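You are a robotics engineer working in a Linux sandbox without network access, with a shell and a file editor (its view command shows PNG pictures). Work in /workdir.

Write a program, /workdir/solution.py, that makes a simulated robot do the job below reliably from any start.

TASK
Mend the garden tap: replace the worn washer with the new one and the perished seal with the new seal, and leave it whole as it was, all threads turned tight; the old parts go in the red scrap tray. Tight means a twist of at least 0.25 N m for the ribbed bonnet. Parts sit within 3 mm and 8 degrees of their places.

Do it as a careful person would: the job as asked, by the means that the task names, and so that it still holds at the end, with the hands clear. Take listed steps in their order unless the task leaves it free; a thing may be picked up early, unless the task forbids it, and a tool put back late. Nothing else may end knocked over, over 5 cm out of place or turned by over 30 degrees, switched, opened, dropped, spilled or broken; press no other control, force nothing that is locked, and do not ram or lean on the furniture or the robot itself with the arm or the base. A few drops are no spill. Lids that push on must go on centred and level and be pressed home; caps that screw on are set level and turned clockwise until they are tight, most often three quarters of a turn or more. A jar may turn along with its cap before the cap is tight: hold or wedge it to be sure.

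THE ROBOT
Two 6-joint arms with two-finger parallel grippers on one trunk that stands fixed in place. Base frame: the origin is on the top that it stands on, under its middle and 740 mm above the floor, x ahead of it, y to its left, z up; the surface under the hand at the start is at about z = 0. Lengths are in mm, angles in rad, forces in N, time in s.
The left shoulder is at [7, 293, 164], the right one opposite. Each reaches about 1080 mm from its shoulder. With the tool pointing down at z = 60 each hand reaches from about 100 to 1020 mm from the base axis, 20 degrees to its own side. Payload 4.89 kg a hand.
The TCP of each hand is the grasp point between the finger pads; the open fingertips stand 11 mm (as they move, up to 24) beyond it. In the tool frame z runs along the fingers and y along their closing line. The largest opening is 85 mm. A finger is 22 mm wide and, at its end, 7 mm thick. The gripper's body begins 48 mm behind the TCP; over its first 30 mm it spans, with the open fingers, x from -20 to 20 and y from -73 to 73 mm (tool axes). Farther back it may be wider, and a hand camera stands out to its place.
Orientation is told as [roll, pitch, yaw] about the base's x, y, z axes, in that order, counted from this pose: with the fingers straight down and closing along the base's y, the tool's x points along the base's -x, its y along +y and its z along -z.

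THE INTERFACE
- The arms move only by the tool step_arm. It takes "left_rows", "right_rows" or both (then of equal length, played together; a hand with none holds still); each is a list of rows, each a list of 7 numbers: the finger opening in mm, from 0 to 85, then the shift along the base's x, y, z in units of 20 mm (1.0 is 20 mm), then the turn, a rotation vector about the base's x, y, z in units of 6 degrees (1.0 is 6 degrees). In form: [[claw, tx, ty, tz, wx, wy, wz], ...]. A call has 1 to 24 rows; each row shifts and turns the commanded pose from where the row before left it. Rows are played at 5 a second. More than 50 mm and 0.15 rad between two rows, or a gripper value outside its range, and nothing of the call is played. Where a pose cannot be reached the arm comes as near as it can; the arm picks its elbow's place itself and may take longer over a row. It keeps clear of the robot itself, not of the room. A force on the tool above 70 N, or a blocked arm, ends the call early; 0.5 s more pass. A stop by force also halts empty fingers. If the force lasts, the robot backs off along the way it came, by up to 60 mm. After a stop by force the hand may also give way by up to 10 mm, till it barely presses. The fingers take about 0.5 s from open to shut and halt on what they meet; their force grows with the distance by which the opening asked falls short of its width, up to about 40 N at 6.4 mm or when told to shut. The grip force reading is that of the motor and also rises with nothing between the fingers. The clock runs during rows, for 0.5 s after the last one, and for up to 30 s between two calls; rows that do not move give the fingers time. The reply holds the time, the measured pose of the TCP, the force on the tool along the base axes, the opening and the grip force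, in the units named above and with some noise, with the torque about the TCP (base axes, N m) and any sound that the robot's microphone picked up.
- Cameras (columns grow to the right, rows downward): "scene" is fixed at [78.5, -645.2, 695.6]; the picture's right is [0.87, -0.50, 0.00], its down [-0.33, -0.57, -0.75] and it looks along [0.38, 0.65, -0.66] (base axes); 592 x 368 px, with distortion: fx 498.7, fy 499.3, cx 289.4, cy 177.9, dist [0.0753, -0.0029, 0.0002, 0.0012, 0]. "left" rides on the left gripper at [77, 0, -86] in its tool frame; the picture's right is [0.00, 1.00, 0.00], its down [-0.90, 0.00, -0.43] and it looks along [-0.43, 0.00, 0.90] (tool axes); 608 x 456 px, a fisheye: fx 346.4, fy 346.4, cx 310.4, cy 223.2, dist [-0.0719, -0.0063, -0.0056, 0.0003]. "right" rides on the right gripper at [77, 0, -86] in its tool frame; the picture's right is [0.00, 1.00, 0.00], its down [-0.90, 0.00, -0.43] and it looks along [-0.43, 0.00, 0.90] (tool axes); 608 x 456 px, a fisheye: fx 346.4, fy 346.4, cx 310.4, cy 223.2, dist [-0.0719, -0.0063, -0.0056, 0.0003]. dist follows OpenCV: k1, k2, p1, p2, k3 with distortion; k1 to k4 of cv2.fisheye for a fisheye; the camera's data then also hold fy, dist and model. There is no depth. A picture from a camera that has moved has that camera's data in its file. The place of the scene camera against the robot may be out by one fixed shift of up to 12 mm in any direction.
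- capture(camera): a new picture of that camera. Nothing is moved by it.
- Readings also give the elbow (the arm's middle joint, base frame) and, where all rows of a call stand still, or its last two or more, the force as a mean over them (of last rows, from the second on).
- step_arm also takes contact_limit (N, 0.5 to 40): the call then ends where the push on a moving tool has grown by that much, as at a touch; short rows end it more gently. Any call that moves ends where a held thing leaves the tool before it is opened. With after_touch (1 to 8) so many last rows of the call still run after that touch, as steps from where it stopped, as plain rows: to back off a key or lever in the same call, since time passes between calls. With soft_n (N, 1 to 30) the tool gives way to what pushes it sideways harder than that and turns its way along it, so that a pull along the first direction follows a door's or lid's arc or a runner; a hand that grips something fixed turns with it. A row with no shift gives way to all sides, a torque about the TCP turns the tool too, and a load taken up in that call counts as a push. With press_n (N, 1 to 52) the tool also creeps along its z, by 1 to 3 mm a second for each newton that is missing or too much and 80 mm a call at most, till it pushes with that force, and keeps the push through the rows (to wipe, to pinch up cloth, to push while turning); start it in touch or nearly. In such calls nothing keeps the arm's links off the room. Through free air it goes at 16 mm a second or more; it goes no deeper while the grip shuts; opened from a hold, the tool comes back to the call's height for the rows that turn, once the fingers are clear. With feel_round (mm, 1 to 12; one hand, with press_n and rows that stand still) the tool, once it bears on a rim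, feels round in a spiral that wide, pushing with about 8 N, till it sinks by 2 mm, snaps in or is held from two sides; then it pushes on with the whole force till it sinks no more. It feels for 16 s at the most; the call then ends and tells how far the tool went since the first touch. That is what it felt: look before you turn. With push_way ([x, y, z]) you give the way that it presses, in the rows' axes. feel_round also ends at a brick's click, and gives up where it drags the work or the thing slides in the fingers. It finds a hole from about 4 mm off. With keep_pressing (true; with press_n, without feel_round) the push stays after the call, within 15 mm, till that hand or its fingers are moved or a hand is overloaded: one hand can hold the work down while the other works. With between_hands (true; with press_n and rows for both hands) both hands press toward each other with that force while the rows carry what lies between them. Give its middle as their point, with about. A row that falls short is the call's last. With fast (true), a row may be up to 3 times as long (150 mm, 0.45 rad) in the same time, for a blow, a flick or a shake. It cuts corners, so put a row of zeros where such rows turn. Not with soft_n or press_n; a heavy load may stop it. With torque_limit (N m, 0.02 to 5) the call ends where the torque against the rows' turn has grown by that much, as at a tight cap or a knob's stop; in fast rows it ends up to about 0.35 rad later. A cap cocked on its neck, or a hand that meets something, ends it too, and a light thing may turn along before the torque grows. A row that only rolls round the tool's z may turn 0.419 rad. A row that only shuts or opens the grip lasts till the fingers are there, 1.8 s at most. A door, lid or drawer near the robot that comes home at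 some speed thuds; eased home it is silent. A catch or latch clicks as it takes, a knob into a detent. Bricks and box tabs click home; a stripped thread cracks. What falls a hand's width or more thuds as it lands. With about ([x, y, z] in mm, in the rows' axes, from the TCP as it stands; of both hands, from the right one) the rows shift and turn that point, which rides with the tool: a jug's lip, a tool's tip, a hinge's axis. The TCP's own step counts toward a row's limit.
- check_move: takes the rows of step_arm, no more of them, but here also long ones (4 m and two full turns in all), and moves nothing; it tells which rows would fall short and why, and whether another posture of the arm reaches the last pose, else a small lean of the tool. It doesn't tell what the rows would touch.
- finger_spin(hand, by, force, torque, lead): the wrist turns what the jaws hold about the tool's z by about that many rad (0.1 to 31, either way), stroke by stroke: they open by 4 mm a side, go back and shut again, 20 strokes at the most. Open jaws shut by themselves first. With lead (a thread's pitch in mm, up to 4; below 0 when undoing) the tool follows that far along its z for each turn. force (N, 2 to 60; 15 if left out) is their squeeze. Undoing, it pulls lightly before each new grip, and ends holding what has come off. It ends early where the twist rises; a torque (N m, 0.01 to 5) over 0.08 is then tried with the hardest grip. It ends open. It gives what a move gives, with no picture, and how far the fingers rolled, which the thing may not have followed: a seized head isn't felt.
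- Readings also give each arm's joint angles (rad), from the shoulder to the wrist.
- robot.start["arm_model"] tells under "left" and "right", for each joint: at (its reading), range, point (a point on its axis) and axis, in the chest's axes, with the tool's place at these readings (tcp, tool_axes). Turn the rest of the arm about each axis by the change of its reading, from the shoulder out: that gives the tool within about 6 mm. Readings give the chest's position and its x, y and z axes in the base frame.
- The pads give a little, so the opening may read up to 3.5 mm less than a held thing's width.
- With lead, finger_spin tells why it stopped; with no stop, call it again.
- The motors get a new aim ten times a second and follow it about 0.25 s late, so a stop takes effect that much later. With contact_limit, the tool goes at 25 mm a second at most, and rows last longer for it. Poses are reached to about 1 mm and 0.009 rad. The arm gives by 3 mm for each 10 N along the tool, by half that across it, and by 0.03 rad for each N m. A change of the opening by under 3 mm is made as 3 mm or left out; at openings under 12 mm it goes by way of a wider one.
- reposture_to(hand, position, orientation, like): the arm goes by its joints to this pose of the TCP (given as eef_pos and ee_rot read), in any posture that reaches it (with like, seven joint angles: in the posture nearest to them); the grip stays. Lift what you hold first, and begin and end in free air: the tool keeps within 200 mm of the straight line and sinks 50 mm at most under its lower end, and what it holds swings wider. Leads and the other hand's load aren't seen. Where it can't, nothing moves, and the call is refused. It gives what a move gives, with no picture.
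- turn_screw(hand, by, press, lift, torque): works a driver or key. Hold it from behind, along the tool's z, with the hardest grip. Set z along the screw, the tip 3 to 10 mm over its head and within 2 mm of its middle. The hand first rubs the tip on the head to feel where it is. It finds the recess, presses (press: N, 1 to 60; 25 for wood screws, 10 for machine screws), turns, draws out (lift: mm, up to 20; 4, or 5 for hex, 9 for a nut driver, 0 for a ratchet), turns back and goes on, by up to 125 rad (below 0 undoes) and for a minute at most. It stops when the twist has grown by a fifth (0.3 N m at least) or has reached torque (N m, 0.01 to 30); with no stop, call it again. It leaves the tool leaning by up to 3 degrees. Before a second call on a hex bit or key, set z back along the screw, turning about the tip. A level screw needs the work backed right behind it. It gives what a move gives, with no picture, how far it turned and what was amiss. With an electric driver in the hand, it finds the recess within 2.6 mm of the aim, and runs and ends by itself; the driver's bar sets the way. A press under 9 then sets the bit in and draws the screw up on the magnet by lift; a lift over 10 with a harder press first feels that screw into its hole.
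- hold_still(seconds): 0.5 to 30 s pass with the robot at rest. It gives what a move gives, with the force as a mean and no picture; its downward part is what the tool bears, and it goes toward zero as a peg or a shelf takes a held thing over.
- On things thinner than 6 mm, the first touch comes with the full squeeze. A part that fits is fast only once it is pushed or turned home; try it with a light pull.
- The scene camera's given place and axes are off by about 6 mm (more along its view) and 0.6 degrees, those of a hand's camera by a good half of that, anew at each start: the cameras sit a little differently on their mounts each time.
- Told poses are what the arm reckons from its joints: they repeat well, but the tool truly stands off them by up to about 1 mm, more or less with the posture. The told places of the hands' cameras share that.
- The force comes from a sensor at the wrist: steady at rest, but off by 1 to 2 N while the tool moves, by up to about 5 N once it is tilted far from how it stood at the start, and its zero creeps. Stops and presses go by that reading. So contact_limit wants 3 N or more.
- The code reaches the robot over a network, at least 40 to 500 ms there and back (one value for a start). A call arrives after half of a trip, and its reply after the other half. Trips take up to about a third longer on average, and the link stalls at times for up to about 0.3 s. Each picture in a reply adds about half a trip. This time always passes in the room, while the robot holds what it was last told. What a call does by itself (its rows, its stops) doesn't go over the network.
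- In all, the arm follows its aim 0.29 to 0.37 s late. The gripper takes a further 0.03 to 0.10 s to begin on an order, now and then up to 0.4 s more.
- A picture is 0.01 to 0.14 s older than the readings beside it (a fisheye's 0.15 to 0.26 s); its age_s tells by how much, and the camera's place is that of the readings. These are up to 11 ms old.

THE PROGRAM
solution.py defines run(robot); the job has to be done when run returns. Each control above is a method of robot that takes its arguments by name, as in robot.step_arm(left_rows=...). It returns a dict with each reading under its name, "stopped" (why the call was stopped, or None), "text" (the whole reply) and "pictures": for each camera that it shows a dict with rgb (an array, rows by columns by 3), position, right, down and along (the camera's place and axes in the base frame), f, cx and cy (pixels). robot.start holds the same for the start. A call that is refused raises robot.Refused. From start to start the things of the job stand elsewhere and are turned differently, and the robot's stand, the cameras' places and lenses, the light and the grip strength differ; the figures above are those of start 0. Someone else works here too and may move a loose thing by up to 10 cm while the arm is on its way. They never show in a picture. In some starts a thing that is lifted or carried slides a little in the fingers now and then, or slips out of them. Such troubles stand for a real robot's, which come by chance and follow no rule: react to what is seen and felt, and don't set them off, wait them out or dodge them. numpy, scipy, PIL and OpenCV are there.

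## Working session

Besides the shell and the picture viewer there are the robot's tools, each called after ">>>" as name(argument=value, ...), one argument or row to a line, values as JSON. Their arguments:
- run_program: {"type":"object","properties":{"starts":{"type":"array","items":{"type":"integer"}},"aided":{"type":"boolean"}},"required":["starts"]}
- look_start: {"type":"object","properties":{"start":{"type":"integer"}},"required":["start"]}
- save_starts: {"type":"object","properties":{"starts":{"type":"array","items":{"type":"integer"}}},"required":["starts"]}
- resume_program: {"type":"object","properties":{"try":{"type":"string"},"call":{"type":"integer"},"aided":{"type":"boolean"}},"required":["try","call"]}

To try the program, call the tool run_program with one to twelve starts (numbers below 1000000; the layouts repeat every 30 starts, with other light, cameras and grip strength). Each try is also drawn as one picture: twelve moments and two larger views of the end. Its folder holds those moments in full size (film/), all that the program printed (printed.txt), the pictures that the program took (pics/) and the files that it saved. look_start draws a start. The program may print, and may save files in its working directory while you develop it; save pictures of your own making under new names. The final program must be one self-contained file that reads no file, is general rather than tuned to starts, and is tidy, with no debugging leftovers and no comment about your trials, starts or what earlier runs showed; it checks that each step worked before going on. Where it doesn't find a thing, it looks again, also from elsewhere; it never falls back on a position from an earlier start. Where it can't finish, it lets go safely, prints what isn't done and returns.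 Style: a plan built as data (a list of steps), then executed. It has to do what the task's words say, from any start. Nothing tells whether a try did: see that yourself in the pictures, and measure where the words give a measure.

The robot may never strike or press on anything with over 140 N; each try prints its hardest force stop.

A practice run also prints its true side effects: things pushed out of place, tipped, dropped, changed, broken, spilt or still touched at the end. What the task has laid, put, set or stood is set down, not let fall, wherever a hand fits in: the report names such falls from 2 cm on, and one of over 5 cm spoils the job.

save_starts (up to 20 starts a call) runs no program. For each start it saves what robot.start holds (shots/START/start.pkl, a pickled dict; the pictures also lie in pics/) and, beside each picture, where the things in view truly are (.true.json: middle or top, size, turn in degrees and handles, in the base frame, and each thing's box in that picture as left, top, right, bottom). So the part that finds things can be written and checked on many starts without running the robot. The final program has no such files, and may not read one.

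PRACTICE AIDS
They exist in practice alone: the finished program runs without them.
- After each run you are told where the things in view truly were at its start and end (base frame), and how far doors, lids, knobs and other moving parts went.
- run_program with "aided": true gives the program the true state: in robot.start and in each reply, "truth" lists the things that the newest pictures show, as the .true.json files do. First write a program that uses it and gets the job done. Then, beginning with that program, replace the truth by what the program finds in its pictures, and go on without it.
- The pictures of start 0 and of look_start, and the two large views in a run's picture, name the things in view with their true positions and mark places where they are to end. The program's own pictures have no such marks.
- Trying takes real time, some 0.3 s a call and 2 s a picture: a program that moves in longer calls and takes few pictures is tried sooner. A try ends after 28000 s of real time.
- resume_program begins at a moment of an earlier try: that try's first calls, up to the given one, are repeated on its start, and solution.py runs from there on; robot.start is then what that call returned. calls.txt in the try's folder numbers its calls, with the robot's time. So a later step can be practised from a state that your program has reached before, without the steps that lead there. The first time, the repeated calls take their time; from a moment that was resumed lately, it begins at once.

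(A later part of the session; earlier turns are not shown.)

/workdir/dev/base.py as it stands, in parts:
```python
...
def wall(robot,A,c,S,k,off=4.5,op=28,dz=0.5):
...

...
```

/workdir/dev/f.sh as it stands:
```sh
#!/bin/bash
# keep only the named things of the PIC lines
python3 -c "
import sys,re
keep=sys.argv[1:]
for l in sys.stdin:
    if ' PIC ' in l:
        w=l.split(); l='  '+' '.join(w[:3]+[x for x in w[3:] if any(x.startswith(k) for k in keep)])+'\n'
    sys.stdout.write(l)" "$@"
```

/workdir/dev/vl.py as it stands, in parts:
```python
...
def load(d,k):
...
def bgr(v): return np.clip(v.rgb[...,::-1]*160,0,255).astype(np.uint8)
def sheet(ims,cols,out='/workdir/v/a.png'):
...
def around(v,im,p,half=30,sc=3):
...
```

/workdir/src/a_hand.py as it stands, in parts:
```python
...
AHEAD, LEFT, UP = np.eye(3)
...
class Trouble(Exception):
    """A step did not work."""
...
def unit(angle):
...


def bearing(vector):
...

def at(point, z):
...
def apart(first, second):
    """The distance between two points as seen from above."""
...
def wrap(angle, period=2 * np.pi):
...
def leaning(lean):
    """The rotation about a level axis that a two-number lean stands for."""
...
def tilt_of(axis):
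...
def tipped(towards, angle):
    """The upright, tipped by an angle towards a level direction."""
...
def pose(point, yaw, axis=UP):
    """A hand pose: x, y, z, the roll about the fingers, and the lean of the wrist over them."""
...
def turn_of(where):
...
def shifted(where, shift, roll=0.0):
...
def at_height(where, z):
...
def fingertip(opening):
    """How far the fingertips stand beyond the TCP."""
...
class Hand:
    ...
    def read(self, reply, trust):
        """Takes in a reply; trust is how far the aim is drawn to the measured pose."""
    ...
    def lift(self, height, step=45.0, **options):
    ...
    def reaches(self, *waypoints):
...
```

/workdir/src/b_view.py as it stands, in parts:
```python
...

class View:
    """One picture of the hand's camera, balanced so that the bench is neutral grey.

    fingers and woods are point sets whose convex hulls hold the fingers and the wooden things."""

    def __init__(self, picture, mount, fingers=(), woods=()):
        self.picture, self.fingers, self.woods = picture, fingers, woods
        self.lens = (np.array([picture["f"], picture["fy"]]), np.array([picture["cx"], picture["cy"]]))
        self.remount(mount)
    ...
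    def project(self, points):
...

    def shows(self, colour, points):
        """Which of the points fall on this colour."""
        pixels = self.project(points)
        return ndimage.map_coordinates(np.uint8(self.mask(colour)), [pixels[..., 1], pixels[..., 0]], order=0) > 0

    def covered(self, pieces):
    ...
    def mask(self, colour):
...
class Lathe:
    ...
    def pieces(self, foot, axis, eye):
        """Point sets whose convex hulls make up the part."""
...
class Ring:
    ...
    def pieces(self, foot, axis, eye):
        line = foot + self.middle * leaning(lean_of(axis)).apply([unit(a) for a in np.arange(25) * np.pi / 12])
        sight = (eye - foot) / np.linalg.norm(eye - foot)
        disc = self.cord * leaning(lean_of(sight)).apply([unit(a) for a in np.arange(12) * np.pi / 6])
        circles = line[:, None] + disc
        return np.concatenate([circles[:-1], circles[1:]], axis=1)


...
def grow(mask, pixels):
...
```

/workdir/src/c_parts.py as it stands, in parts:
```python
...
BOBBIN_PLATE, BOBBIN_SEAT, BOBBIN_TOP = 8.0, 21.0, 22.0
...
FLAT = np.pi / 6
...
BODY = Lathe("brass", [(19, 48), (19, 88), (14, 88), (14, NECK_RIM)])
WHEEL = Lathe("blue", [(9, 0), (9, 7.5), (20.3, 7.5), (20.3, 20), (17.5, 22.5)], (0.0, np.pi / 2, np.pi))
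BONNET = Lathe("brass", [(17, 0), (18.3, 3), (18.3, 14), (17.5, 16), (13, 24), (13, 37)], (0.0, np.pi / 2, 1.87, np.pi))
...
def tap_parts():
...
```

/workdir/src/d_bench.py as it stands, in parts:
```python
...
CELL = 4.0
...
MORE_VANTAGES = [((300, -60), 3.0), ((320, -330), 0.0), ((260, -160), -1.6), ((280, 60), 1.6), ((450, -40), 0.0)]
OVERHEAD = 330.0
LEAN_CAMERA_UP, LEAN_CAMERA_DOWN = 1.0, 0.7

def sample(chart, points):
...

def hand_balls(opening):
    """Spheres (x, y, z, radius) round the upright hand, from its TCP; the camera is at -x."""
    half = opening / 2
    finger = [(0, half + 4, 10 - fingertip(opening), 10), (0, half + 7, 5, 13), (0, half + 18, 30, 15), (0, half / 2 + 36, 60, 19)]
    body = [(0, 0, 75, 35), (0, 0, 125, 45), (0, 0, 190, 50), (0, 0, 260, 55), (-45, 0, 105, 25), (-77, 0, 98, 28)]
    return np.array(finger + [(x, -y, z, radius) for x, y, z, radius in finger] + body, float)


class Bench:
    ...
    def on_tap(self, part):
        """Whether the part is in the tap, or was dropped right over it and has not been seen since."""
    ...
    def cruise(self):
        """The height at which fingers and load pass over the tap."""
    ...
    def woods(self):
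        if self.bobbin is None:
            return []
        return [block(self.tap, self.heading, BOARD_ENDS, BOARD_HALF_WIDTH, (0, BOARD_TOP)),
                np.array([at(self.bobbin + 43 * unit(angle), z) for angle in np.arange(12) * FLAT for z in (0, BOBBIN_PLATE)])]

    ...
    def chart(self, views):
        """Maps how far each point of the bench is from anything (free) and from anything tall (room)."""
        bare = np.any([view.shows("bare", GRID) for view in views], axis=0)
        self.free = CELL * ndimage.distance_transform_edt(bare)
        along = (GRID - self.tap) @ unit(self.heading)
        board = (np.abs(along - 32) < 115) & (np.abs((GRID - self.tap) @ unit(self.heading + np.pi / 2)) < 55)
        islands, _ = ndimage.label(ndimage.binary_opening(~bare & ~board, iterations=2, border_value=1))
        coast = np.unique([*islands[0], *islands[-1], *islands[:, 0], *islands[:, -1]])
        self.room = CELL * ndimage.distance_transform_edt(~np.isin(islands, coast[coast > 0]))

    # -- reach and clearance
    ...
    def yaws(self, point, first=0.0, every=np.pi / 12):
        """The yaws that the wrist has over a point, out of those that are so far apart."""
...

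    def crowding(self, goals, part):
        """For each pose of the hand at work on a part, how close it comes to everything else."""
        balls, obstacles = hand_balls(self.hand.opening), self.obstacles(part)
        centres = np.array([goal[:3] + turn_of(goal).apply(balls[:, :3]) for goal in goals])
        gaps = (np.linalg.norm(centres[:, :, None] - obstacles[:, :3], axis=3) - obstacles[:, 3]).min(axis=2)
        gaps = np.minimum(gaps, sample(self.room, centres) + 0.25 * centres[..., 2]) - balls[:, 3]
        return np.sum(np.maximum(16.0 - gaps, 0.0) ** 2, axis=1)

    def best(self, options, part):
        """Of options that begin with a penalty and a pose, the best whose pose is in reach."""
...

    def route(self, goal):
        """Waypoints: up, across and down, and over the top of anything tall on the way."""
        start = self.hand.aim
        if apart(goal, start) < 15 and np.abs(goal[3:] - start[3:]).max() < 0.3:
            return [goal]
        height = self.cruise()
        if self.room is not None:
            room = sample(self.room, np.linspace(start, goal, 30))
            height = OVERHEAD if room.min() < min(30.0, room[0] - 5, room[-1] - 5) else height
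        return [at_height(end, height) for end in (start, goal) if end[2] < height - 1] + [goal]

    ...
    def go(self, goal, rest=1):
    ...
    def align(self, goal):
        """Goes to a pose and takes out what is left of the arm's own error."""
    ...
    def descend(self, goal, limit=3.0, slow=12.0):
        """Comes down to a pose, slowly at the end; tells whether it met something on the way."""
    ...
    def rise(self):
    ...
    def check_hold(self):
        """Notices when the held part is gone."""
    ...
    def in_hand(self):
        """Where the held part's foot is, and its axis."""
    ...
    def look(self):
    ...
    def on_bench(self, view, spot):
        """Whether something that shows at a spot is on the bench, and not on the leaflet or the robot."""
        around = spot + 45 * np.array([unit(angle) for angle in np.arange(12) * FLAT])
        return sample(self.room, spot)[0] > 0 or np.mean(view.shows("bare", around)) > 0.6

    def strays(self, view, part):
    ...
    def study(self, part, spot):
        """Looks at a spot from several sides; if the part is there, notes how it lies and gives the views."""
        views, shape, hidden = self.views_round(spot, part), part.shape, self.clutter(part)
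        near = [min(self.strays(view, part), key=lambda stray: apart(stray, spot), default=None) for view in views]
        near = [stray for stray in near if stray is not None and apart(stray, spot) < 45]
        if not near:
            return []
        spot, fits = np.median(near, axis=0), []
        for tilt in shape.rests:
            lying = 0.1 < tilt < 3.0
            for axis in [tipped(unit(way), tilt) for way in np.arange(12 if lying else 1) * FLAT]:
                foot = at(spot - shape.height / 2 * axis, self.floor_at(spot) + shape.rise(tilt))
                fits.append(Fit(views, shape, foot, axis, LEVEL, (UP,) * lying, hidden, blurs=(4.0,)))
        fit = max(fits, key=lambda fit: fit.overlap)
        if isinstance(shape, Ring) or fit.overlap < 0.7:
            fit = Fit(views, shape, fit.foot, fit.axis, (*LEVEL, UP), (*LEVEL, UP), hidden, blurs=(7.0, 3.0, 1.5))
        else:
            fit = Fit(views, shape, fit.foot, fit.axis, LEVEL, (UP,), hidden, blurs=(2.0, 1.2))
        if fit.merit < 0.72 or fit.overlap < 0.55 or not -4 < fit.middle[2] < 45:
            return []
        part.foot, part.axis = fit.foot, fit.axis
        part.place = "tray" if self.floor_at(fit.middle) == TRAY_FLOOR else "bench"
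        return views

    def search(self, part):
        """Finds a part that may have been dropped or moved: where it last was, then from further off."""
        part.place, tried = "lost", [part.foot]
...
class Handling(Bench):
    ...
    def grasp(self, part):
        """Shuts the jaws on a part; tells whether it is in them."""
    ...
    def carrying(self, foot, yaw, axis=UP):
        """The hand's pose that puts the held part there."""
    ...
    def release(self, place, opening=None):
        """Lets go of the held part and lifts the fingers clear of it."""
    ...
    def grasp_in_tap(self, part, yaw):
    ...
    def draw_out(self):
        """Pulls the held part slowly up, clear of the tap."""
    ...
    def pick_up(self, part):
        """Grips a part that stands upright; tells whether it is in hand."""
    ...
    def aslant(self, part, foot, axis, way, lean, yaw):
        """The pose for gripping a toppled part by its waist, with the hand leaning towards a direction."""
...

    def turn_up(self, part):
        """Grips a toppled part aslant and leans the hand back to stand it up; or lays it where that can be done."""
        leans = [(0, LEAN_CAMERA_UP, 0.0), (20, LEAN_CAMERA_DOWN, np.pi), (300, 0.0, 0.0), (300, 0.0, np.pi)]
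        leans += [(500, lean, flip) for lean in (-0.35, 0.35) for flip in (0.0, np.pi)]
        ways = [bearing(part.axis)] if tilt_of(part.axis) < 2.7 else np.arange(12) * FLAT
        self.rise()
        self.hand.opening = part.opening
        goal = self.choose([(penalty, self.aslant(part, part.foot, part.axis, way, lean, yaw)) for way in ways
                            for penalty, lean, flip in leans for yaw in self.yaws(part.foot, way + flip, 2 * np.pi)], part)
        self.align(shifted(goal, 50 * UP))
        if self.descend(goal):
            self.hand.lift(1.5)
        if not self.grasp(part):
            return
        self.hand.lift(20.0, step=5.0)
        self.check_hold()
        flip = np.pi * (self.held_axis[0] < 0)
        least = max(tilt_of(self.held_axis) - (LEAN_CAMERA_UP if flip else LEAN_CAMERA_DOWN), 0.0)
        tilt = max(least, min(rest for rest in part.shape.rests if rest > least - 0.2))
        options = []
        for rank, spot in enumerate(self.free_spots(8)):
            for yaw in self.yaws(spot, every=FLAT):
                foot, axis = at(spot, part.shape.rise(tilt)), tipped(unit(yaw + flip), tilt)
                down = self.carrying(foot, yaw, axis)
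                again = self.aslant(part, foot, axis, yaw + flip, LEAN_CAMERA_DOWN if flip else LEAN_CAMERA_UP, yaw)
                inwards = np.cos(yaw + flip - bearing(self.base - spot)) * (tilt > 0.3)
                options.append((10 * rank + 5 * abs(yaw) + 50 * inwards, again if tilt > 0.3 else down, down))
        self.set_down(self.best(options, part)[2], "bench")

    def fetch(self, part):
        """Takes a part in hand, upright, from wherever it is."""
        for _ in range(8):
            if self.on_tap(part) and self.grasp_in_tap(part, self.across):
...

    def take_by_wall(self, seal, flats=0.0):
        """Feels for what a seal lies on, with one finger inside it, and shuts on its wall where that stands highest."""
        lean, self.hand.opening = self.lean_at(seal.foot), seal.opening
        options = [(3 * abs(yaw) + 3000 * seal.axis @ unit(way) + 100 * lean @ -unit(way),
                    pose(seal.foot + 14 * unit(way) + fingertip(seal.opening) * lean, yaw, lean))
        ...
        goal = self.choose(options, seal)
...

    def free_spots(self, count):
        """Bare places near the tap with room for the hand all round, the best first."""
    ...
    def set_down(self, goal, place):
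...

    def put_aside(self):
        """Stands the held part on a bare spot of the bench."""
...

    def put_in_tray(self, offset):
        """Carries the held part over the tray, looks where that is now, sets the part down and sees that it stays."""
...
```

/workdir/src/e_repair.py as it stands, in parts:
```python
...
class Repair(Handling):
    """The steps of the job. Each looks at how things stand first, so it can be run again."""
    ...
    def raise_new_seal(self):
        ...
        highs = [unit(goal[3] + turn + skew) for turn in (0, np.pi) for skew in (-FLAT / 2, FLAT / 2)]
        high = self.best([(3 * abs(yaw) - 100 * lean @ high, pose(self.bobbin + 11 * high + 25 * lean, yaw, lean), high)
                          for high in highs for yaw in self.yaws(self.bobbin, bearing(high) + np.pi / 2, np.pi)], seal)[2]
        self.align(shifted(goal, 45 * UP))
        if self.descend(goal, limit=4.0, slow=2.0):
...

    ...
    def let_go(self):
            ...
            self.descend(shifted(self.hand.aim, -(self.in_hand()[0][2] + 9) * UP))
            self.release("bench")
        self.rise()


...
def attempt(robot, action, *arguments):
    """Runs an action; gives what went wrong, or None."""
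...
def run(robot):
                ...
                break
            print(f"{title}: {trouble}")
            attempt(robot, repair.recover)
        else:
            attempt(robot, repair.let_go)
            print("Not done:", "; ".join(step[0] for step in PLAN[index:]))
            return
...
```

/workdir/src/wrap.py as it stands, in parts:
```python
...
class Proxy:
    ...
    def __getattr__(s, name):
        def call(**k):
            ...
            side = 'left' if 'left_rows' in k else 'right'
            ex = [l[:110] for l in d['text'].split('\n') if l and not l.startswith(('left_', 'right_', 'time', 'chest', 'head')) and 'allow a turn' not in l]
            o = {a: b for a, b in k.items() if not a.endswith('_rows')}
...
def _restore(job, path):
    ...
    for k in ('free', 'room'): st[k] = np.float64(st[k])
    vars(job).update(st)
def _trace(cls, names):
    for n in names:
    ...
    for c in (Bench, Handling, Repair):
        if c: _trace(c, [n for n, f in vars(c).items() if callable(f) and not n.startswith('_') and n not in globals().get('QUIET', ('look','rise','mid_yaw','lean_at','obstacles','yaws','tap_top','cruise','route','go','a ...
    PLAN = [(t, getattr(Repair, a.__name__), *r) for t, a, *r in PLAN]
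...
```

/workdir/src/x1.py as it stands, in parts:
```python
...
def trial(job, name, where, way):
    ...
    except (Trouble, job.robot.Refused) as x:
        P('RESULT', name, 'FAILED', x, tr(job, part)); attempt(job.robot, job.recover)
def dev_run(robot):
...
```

View /workdir/runs/054_start103/film.png

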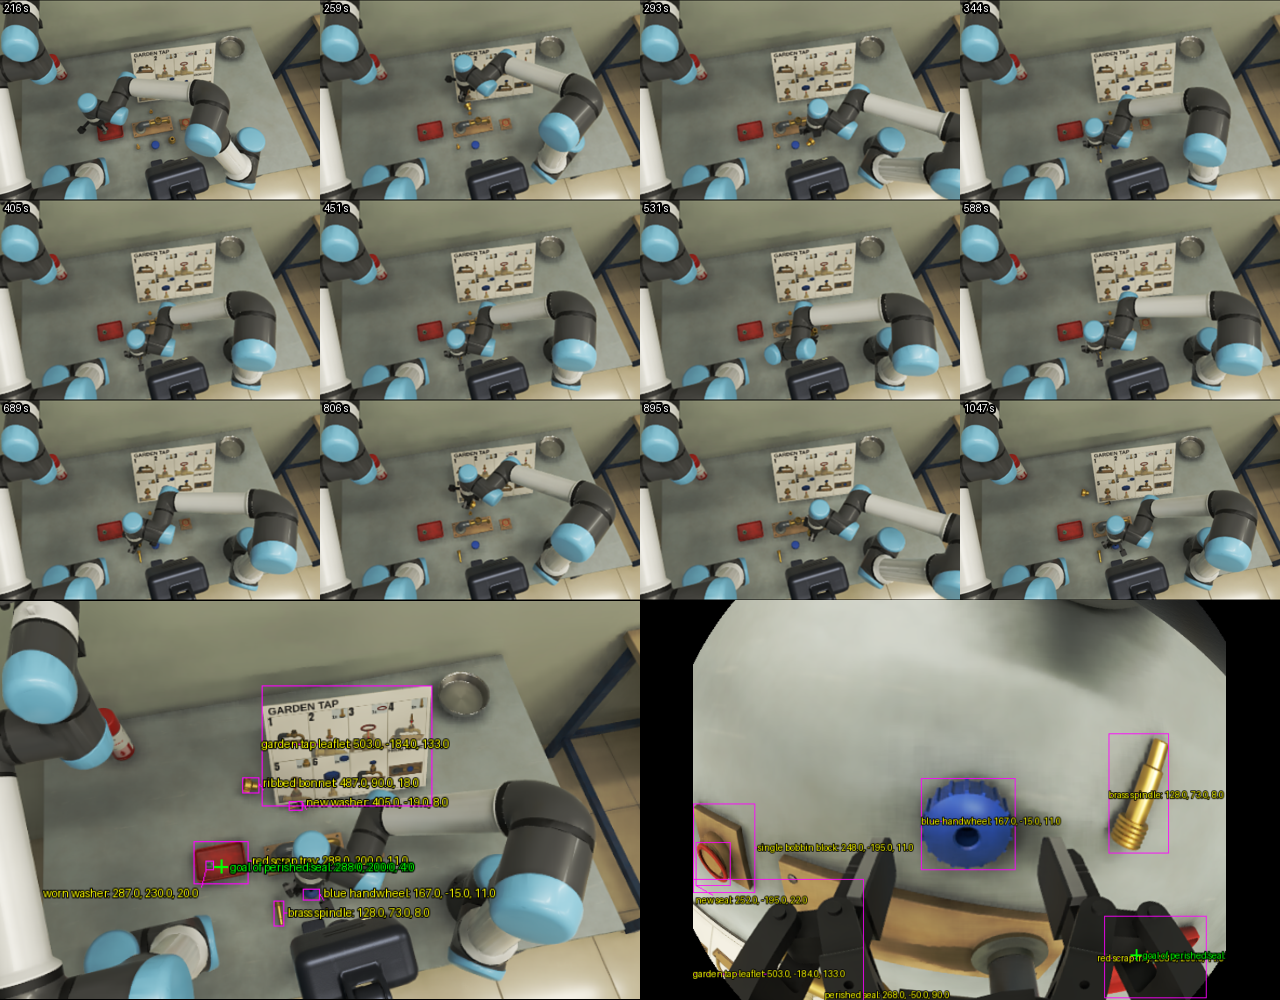

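```bash
cd /workdir && grep -n PIC runs/054_start103/log.txt | tail -16 | dev/f.sh handwhe | awk '{printf "%s %s; ", $3,$4; if(NF>4) printf "%s ", $5}'; cat > dev/w7.py <<'E'
exec(open('/workdir/dev/vl.py').read())
d='054_start103'; st=pickle.load(open('/workdir/runs/046_start103/state129.pkl','rb')); ims=[]
n=len(glob.glob(f'/workdir/runs/{d}/p*.pkl'))
for k in range(n-16,n+1):
    r=load(d,k); t=r['T'].get('blue handwheel')
    if t and t['centre'][2]<20 and t['centre'][0]>300 and r['pos'][2]<200:
        v=View(r['pic'],st['mount']); ims.append(around(v,bgr(v),np.array(t['centre']),45,2))
        c=np.array(t['centre']); top=at(c,22.0); ring=np.array([unit(a) for a in np.arange(12)*FLAT])
        sm=lambda P: ndimage.map_coordinates(v.light,v.project(P).T[::-1],order=1)
        print(k,t['tilt'],np.round([np.median(sm(top+r_*ring)) for r_ in (0,2,4,6,9,12,15)],2))
sheet(ims[:10],5)
E
python dev/w7.py
```

```text
PIC handwhe[330,44,11]; PIC handwhe[330,44,11]; PIC handwhe[330,44,11]; PIC handwhe[330,43,145]; PIC handwhe[167,-15,145]; PIC handwhe[167,-16,11]; PIC handwhe[357,-5,11]/180; PIC handwhe[357,-5,11]/180; PIC handwhe[357,-5,11]/180; PIC handwhe[357,-5,11]/180; PIC handwhe[357,-5,11]/180; PIC handwhe[357,-5,11]/180; PIC handwhe[357,-5,11]/180; PIC handwhe[357,-5,11]/180; PIC handwhe[357,-5,145]/180; PIC handwhe[167,-16,145]/180; 119 0 [1.03 1.03 1.03 1.03 1.04 1.05 1.05]
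120 0 [0.93 0.93 0.93 0.93 0.93 0.93 0.94]
121 0 [1.31 1.31 1.3  1.3  1.29 1.27 1.26]
122 0 [1.1  1.11 1.11 1.12 1.13 1.15 1.19]
126 180 [0.15 0.17 0.34 0.89 1.11 1.15 1.14]
127 180 [0.34 0.35 0.39 0.85 1.13 1.12 1.1 ]
128 180 [0.2  0.21 0.36 1.12 1.42 1.38 1.35]
130 180 [0.19 0.2  0.27 0.81 1.12 1.08 1.05]
131 180 [0.36 0.35 0.38 0.86 1.12 1.11 1.08]
132 180 [0.35 0.34 0.42 0.95 1.18 1.15 1.12]
133 180 [0.33 0.34 0.41 0.96 1.14 1.13 1.11]
```

View /workdir/v/a.png

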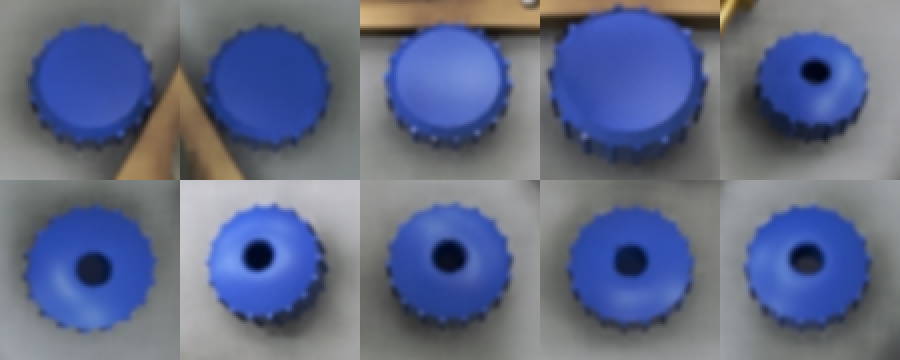

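```bash
cd /workdir && python - <<'E'
p='src/c_parts.py'; s=open(p).read()
s=s.replace("[(9, 0), (9, 7.5), (20.3, 7.5),","[(8, 0), (20.3, 7.5),")
open(p,'w').write(s)
p='src/b_view.py'; s=open(p).read()
s=s.replace('''    def shows(self, colour, points):
        """Which of the points fall on this colour."""
        pixels = self.project(points)
        return ndimage.map_coordinates(np.uint8(self.mask(colour)), [pixels[..., 1], pixels[..., 0]], order=0) > 0
''','''    def read(self, image, points):
        pixels = self.project(points)
        return ndimage.map_coordinates(np.float32(image), [pixels[..., 1], pixels[..., 0]], order=0)

    def shows(self, colour, points):
        """Which of the points fall on this colour."""
        return self.read(self.mask(colour), points) > 0

    def shows_bore(self, middle):
        """Whether a level face is much darker at its middle than further out."""
        return np.median(self.read(self.light, middle + 2 * ROUND)) < 0.6 * np.median(self.read(self.light, middle + 12 * ROUND))
''')
s=s.replace('''[unit(a) for a in np.arange(12) * np.pi / 6])''','ROUND)')
s=s.replace('''class View:''','''ROUND = np.array([unit(angle) for angle in np.arange(12) * np.pi / 6])


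class View:''')
open(p,'w').write(s)

p='src/d_bench.py'; s=open(p).read()
s=s.replace('''def hand_balls(opening):
    """Spheres (x, y, z, radius) round the upright hand, from its TCP; the camera is at -x."""
    half = opening / 2
    finger = [(0, half + 4, 10 - fingertip(opening), 10), (0, half + 7, 5, 13), (0, half + 18, 30, 15), (0, half / 2 + 36, 60, 19)]
    body = [(0, 0, 75, 35), (0, 0, 125, 45), (0, 0, 190, 50), (0, 0, 260, 55), (-45, 0, 105, 25), (-77, 0, 98, 28)]
    return np.array(finger + [(x, -y, z, radius) for x, y, z, radius in finger] + body, float)
''','''def hand_balls(goal, opening):
    """Spheres (x, y, z, radius) that hold the hand and its camera in a pose."""
    half = opening / 2
    finger = [(0, half + 4, 10 - fingertip(opening), 10), (0, half + 7, 5, 13), (0, half + 18, 30, 15), (0, half / 2 + 36, 60, 19)]
    body = [(0, 0, 75, 35), (0, 0, 125, 45), (-45, 0, 105, 25), (-77, 0, 98, 28)]
    balls = np.array(finger + [(x, -y, z, radius) for x, y, z, radius in finger] + body, float)
    return np.column_stack([goal[:3] + turn_of(goal).apply(balls[:, :3]), balls[:, 3]])


def arm_balls(goal, base):
    """Spheres that hold the wrist's links and the forearm when the hand is in a pose."""
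    axis = leaning(goal[4:]).apply(UP)
    wrist = goal[:3] + 224 * axis
    hinge = unit(bearing(wrist - base) + np.arccos(min(133 / apart(wrist, base), 1.0)))
    link = np.cross(hinge, axis)
    joint = wrist - 100 * link / np.linalg.norm(link)
    end = joint - 133 * hinge
    span = at(base, 164.0) - end
    bend = np.arccos(np.clip((span @ span + 392 ** 2 - 425 ** 2) / (2 * 392 * np.linalg.norm(span)), -1, 1))
    forearm = Rotation.from_rotvec(hinge * bend).apply(span / np.linalg.norm(span))
    centres = [wrist - 50 * axis, wrist, joint, (joint + end) / 2, end, end + 80 * forearm, end + 160 * forearm]
    return np.column_stack([centres, [50, 62, 62, 55, 62, 48, 48]])
''')
s=s.replace("OVERHEAD = 330.0\n","OVERHEAD, LEAFLET_TOP = 330.0, 275.0\n")
s=s.replace('''        self.room = CELL * ndimage.distance_transform_edt(~np.isin(islands, coast[coast > 0]))
''','''        tall = np.isin(islands, coast[coast > 0])
        self.room = CELL * (ndimage.distance_transform_edt(~tall) - ndimage.distance_transform_edt(tall))
''')
a=s.index("    def crowding(self"); b=s.index("    def route(")
s=s[:a]+'''    def gaps(self, balls, part):
        """How far each sphere is from the tall things and from everything but one part."""
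        obstacles = self.obstacles(part)
        low = (np.linalg.norm(balls[..., None, :3] - obstacles[:, :3], axis=-1) - obstacles[:, 3]).min(axis=-1)
        tall = np.maximum(sample(self.room, balls) + 0.25 * balls[..., 2], balls[..., 2] - LEAFLET_TOP)
        return np.minimum(low, tall) - balls[..., 3]

    def crowding(self, goals, part):
        """For each pose of the hand at work on a part, how close the hand and the arm come to other things."""
        hand = self.gaps(np.array([hand_balls(goal, self.hand.opening) for goal in goals]), part)
        balls = np.array([arm_balls(goal, self.base) for goal in goals])
        arm = np.minimum(np.where(balls[..., 0] > 280, self.gaps(balls, part), np.inf), balls[..., 2] - balls[..., 3])
        return np.sum(np.maximum(16.0 - hand, 0.0) ** 2, axis=1) + 40 * np.sum(np.maximum(15.0 - arm, 0.0) ** 2, axis=1)

    def choose(self, options, part):
        """Of options, each a penalty and one pose or more, the first pose of the best that is in reach."""
        crowding = iter(self.crowding([goal for _, *goals in options for goal in goals], part))
        costs = [penalty + sum(next(crowding) for _ in goals) for penalty, *goals in options]
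        for _, *goals in (options[index] for index in np.argsort(costs)[:40]):
            if all(self.hand.reaches(*self.route(goal), shifted(goal, -6 * UP)) for goal in goals):
                return goals[0]
        raise Trouble(f"no pose for the {part.name} is in reach")

'''+s[b:]
s=s.replace("np.array([at(self.bobbin + 43 * unit(angle), z) for angle in np.arange(12) * FLAT for z in (0, BOBBIN_PLATE)])]","at(self.bobbin, BOBBIN_PLATE / 2) + 45 * ROUND]")
s=s.replace('''        around = spot + 45 * np.array([unit(angle) for angle in np.arange(12) * FLAT])
        return sample(self.room, spot)[0] > 0 or np.mean(view.shows("bare", around)) > 0.6
''','''        return sample(self.room, spot)[0] > 0 or np.mean(view.shows("bare", spot + 45 * ROUND)) > 0.6
''')
s=s.replace('''        part.foot, part.axis = fit.foot, fit.axis
        part.place = "tray" if''','''        part.foot, part.axis = fit.foot, fit.axis
        if shape is WHEEL and abs(fit.axis[2]) > 0.9:
            top = fit.middle + shape.height / 2 * UP
            part.axis = -UP if np.mean([view.shows_bore(top) for view in views]) > 0.4 else UP
            part.foot = fit.middle - shape.height / 2 * part.axis
        part.place = "tray" if''')
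a=s.index("    def turn_up(self"); b=s.index("    def take_by_wall(")
s=s[:a]+'''    def turn_up(self, part):
        """Grips a toppled part aslant, so that leaning the hand back stands it up; or carries it to where that can be done."""
        leans = [(0, LEAN_CAMERA_UP, 0.0), (20, LEAN_CAMERA_DOWN, np.pi), (1500, 0.0, 0.0), (1500, 0.0, np.pi)]
        leans += [(1800, lean, flip) for lean in (-0.35, 0.35) for flip in (0.0, np.pi)]
        ways = [bearing(part.axis)] if tilt_of(part.axis) < 2.7 else np.arange(12) * FLAT
        self.rise()
        self.hand.opening = part.opening
        goal = self.choose([(penalty, self.aslant(part, part.foot, part.axis, way, lean, yaw)) for way in ways
                            for penalty, lean, flip in leans for yaw in self.yaws(part.foot, way + flip, 2 * np.pi)], part)
        self.align(shifted(goal, 50 * UP))
        if self.descend(goal):
            self.hand.lift(1.5)
        if self.grasp(part):
            self.hand.lift(20.0, step=5.0)
            self.check_hold()
            self.put_aside()
        part.place = "lost"

    def fetch(self, part):
        """Takes a part in hand, upright, from wherever it is."""
        for _ in range(8):
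            if self.on_tap(part) and self.grasp_in_tap(part, self.across):
                return self.draw_out()
            if part.place in ("tap", "lost") or part.toppled:
                self.search(part)
            if part.toppled:
                self.turn_up(part)
            elif self.pick_up(part):
                return None
        raise Trouble(f"the {part.name} could not be picked up")

'''+s[b:]
a=s.index("    def put_aside(self"); b=s.index("    def put_in_tray(")
s=s[:a]+'''    def ways_down(self, spot):
        """Options for setting the held part down: upright, or lying so that it can be gripped aslant next."""
        part, flip = self.held, np.pi * (self.held_axis[0] < 0)
        back, next_lean = (LEAN_CAMERA_UP, LEAN_CAMERA_DOWN) if flip else (LEAN_CAMERA_DOWN, LEAN_CAMERA_UP)
        least = tilt_of(self.held_axis) - back
        for tilt in [max(rest, least) for rest in part.shape.rests if least - 0.2 < rest < 2.0]:
            for yaw in self.yaws(spot, every=FLAT):
                foot, axis = at(spot, part.shape.rise(tilt)), tipped(unit(yaw + flip), tilt)
                down = self.carrying(foot, yaw, axis)
                again = [self.aslant(part, foot, axis, yaw + flip, next_lean, yaw)] * (tilt > 0.3)
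                inwards = sum(leaning(goal[4:]).apply(UP) @ -unit(bearing(spot - self.base)) for goal in [down] + again)
                yield 3000 * tilt + 5 * abs(yaw) + 150 * inwards + apart(spot, self.tap), down, *again

    def put_aside(self):
        """Sets the held part down on a bare spot of the bench."""
        part, spots = self.held, list(self.free_spots(8))
        for _ in range(4):
            options = [(penalty + 15 * rank, *goals) for rank, spot in enumerate(spots) for penalty, *goals in self.ways_down(spot)]
            goal = self.choose(options, part)
            self.go(at_height(goal, self.cruise()))
            view, (foot, axis) = self.look(), self.in_hand()
            spot = spots.pop(np.argmin([apart(spot, foot) for spot in spots]))
            things = np.any([view.mask(colour) for colour in ("warm", "red", "blue", "green")], axis=0)
            things &= ~grow(view.covered(part.shape.pieces(foot, axis, view.origin)), 12)
            if np.mean([view.read(things, spot + radius * ROUND) for radius in range(4, 40, 6)]) < 0.03:
                return self.set_down(goal, "bench")
        raise Trouble("no bare spot was found")

'''+s[b:]
open(p,'w').write(s)
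p='src/e_repair.py'; s=open(p).read()
s=s.replace('''        high = self.best([(3 * abs(yaw) - 100 * lean @ high, pose(self.bobbin + 11 * high + 25 * lean, yaw, lean), high)
                          for high in highs for yaw in self.yaws(self.bobbin, bearing(high) + np.pi / 2, np.pi)], seal)[2]
''','''        wall = self.choose([(3 * abs(yaw) - 100 * lean @ high, pose(self.bobbin + 11 * high + 25 * lean, yaw, lean))
                            for high in highs for yaw in self.yaws(self.bobbin, bearing(high) + np.pi / 2, np.pi)], seal)
        high = unit(bearing(wall[:3] - 25 * lean - self.bobbin))
''')
s=s.replace('''            print(f"{title}: {trouble}")
            attempt(robot, repair.recover)
        else:
            attempt(robot, repair.let_go)
            print("Not done:"''','''            print(f"{title}: {trouble}")
            if attempt(robot, repair.recover):
                attempt(robot, repair.let_go)
        else:
            print("Not done:"''')
s=s.replace('''            self.release("bench")
        self.rise()''','''            self.release("lost")
        self.rise()''')
open(p,'w').write(s)
p='src/wrap.py'; s=open(p).read()
s=s.replace("'free_spots','best'","'free_spots','gaps','ways_down'")
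s=s.replace("    vars(job).update(st)\n","    if st['room'].min() >= 0: st['room'] = st['room'] - CELL * ndimage.distance_transform_edt(st['room'] == 0)\n    vars(job).update(st)\n")
s=s.replace("and 'allow a turn' not in l]","and 'allow a turn' not in l and 'so far' not in l]")
open(p,'w').write(s)
p='src/x1.py'; s=open(p).read()
s=s.replace("attempt(job.robot, job.recover)","attempt(job.robot, job.recover) and attempt(job.robot, job.let_go)")
open(p,'w').write(s)
E
./mk.sh x0.py x1.py; cat > dev/w8.py <<'E'
import sys,re,os,glob,pickle
for _f in sorted(glob.glob('/workdir/src/[a-e]_*.py')): exec(compile(open(_f).read(),_f,'exec'))
np.set_printoptions(suppress=True,precision=0,linewidth=200)
s=pickle.load(open('/workdir/shots/13/start.pkl','rb')); base=at(s['arm_model']['right']['point'][0],0)
print(s['right_eef_pos'],s['right_elbow']); print(arm_balls(pose(s['right_eef_pos'],0),base))
st=pickle.load(open('/workdir/runs/046_start103/state129.pkl','rb'))
job=Repair.__new__(Repair); job.parts=tap_parts()
for n,d in st.pop('parts').items(): vars(job.parts[n]).update({k:d[k] for k in ('foot','axis','place') if d[k] is not None})
st['room']=np.float64(st['room']); st['room']-=CELL*ndimage.distance_transform_edt(st['room']==0); vars(job).update(st)
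for g in [pose((379,93,99),0,tipped(AHEAD,0.85)),pose((352,-74,23),-1.56,tipped(-LEFT,1.0)),pose((353,-29,44),0),pose((360,88,30),0,tipped(LEFT,1.0))]:
    b=arm_balls(g,base); print(b[:,:3].round().tolist(),job.gaps(b,job.parts['bonnet']))
E
python dev/w8.py
```

```text
[563.6, -361.4, 384.4] [60.1, -413.1, 589.1]
[[ 564. -361.  558.   50.]
 [ 564. -361.  608.   62.]
 [ 465. -346.  608.   62.]
 [ 455. -412.  608.   55.]
 [ 445. -478.  608.   62.]
 [ 366. -466.  604.   48.]
 [ 287. -454.  600.   48.]]
[[510.0, 93.0, 214.0], [547.0, 93.0, 247.0], [488.0, 50.0, 315.0], [526.0, -4.0, 315.0], [565.0, -58.0, 315.0], [507.0, -99.0, 351.0], [449.0, -141.0, 387.0]] [ 72.  70.  41.  -4. -22.  28.  64.]
[[352.0, -220.0, 117.0], [352.0, -262.0, 144.0], [253.0, -271.0, 131.0], [259.0, -337.0, 131.0], [264.0, -403.0, 131.0], [269.0, -403.0, 211.0], [274.0, -402.0, 291.0]] [ 27.  22.  60. 104.  91. 129. 148.]
[[353.0, -29.0, 218.0], [353.0, -29.0, 268.0], [274.0, -90.0, 268.0], [314.0, -143.0, 268.0], [354.0, -195.0, 268.0], [314.0, -226.0, 330.0], [274.0, -257.0, 392.0]] [ 64.  65.  96. 104.  52. 121. 176.]
[[360.0, 234.0, 124.0], [360.0, 276.0, 151.0], [326.0, 226.0, 230.0], [382.0, 189.0, 230.0], [437.0, 152.0, 230.0], [399.0, 94.0, 268.0], [360.0, 35.0, 307.0]] [ 56.  71. 139. 159. 108.  82.  86.]
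```

```bash
cd /workdir && cat mk.sh && ls src && wc -l src/*.py && ls runs | tail -5
```

```text
#!/bin/bash
# mk.sh [dev files...]: development build; mk.sh final: the clean program
cd /workdir/src
if [ "$1" = final ]; then cat [a-f]_*.py > ../solution.py; else cat [a-f]_*.py "$@" wrap.py > ../solution.py; fi
python -m py_compile ../solution.py && python -m pyflakes ../solution.py 2>/dev/null | head
a_hand.py
b_view.py
c_parts.py
d1.py
d_bench.py
e_repair.py
wrap.py
x0.py
x1.py
  185 src/a_hand.py
  318 src/b_view.py
   50 src/c_parts.py
   18 src/d1.py
  513 src/d_bench.py
  447 src/e_repair.py
   81 src/wrap.py
   11 src/x0.py
   31 src/x1.py
 1654 total
050_start103
051_start103
052_start103
053_start103
054_start103
```

```bash
cd /workdir && cat src/a_hand.py
```

```text
"""Mends the garden tap with the right arm and its camera.

Lengths are in mm, angles in rad, forces in N. The tap is stripped from the top down, the old
washer and seal go to the scrap tray, the new ones go in, and the tap is closed again.
"""
from dataclasses import dataclass
from itertools import chain

import cv2
import numpy as np
from scipy import ndimage
from scipy.optimize import least_squares
from scipy.spatial.transform import Rotation

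AHEAD, LEFT, UP = np.eye(3)
LEVEL = (AHEAD, LEFT)


class Trouble(Exception):
    """A step did not work."""


# ------------------------------------------------------------------------------------ geometry

def unit(angle):
    return np.array([np.cos(angle), np.sin(angle), 0.0])


def bearing(vector):
    return np.arctan2(vector[1], vector[0])


def at(point, z):
    return np.array([point[0], point[1], z], float)


def apart(first, second):
    """The distance between two points as seen from above."""
    return np.hypot(first[0] - second[0], first[1] - second[1])


def wrap(angle, period=2 * np.pi):
    return (angle + period / 2) % period - period / 2


def leaning(lean):
    """The rotation about a level axis that a two-number lean stands for."""
    return Rotation.from_rotvec([lean[0], lean[1], 0.0])


def lean_of(axis):
    """The lean that takes the upright to this axis."""
    side = np.cross(UP, axis)[:2]
    size = np.linalg.norm(side)
    return side * np.arctan2(size, axis[2]) / size if size > 1e-9 else np.array([np.pi * (axis[2] < 0), 0.0])


def tilt_of(axis):
    return np.linalg.norm(lean_of(axis))


def tipped(towards, angle):
    """The upright, tipped by an angle towards a level direction."""
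    return UP * np.cos(angle) + towards * np.sin(angle)


def pose(point, yaw, axis=UP):
    """A hand pose: x, y, z, the roll about the fingers, and the lean of the wrist over them."""
    return np.array([*point, yaw, *lean_of(axis)], float)


def turn_of(where):
    return leaning(where[4:]) * Rotation.from_rotvec(UP * where[3])


def pose_from(point, turn, near_yaw):
    axis = turn.apply(UP)
    yaw = (leaning(lean_of(axis)).inv() * turn).as_rotvec()[2]
    return pose(point, near_yaw + wrap(yaw - near_yaw), axis)


def shifted(where, shift, roll=0.0):
    return where + np.array([*shift, roll, 0.0, 0.0])


def at_height(where, z):
    return shifted(where, UP * (z - where[2]))


def line(start, goal, step=45.0, swing=0.14):
    """Poses from start to goal, at most step mm and swing rad apart."""
    span = goal - start
    count = int(np.ceil(max(np.linalg.norm(span[:3]) / step, np.linalg.norm(span[3:]) / swing, 1)))
    return [start + span * k / count for k in range(1, count + 1)]


def block(origin, way, ends, half_width, heights):
    """Points on the edges of a box that runs along a level direction."""
    return np.array([at(origin + along * unit(way) + across * unit(way + np.pi / 2), z) for z in heights
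                     for along in np.linspace(*ends, 7) for across in np.linspace(-half_width, half_width, 3)])


def fingertip(opening):
    """How far the fingertips stand beyond the TCP."""
    return np.interp(opening, [8, 20, 38, 45, 60, 85], [24.6, 24.1, 22.8, 21.7, 19.0, 11.0])


# ---------------------------------------------------------------------------------------- arm

class Hand:
    """One arm: keeps its commanded pose (aim) and turns poses into rows."""

    def __init__(self, robot, side):
        self.robot, self.side = robot, side
        self.aim = np.zeros(6)
        self.read(robot.start, trust=1.0)
        self.opening = min(85.0, self.width)

    def read(self, reply, trust):
        """Takes in a reply; trust is how far the aim is drawn to the measured pose."""
        self.stopped, self.text = reply["stopped"], reply["text"]
        self.width = reply[f"{self.side}_width"]
        self.force = np.array(reply[f"{self.side}_wrist_force"])
        self.torque = np.array(reply[f"{self.side}_torque"])
        self.point = np.array(reply[f"{self.side}_eef_pos"])
        self.turn = Rotation.from_euler("xyz", reply[f"{self.side}_ee_rot"])
        self.pose = pose_from(self.point, self.turn, self.aim[3])
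        self.aim = self.aim + trust * (self.pose - self.aim)

    def rows(self, poses):
        rows, last = [], self.aim
        for where in poses:
            turn = (turn_of(where) * turn_of(last).inv()).as_rotvec() / np.radians(6)
            rows.append([float(v) for v in (self.opening, *(where[:3] - last[:3]) / 20, *turn)])
            last = where
        return {f"{self.side}_rows": rows}

    def play(self, poses, free=False, **options):
        """Runs a row for each pose and tells whether it got to the last; free: it ends touching nothing."""
        heard = ""
        for first in range(0, len(poses), 24):
            part, yaw = poses[first:first + 24], self.aim[3]
            reply = self.robot.step_arm(**self.rows(part), **options)
            short = bool(reply["stopped"]) or "out of reach" in reply["text"]
            self.aim = np.array(part[-1], float)
            if short:
                self.aim[3] = (yaw + self.aim[3]) / 2
            self.read(reply, trust=1.0 if short else 0.5 if free else 0.0)
            self.text = heard = heard + self.text
            if short:
                return False
        return True

    def move(self, goal, step=45.0, swing=0.14, rest=0, **options):
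        return self.play(line(self.aim, goal, step, swing) + [goal] * rest, **options)

    def lift(self, height, step=45.0, **options):
        return self.move(shifted(self.aim, UP * height), step, **options)

    def roll(self, angle, rise=0.0, swing=0.39, **options):
        return self.move(shifted(self.aim, UP * rise, angle), swing=swing, **options)

    def touches(self, goal, step=2.0, limit=3.0):
        """Moves gently towards a pose and tells whether it met something."""
        self.move(goal, step, contact_limit=limit)
        return bool(self.stopped)

    def grip(self, opening, rows=2):
        self.opening = opening
        self.play([self.aim] * rows)

    def reaches(self, *waypoints):
        poses = [self.aim]
        for goal in waypoints:
            poses += line(poses[-1], goal, step=400.0, swing=1.0)
        return "fall short" not in self.robot.check_move(**self.rows(poses[1:]))["text"]

    def fingers(self):
        """The corners of both fingers, which hide what lies behind them."""
        inner, tip = self.width / 2, fingertip(self.width)
        corners = np.array([(x, y, z) for x in (-11.5, 11.5) for y in (inner - 0.5, inner + 9) for z in (-tip - 0.5, 30)])
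        return [self.point + self.turn.apply(corners * [1, side, 1]) for side in (1, -1)]

    def picture(self):
        return self.robot.capture(camera=self.side)["pictures"][self.side]
```

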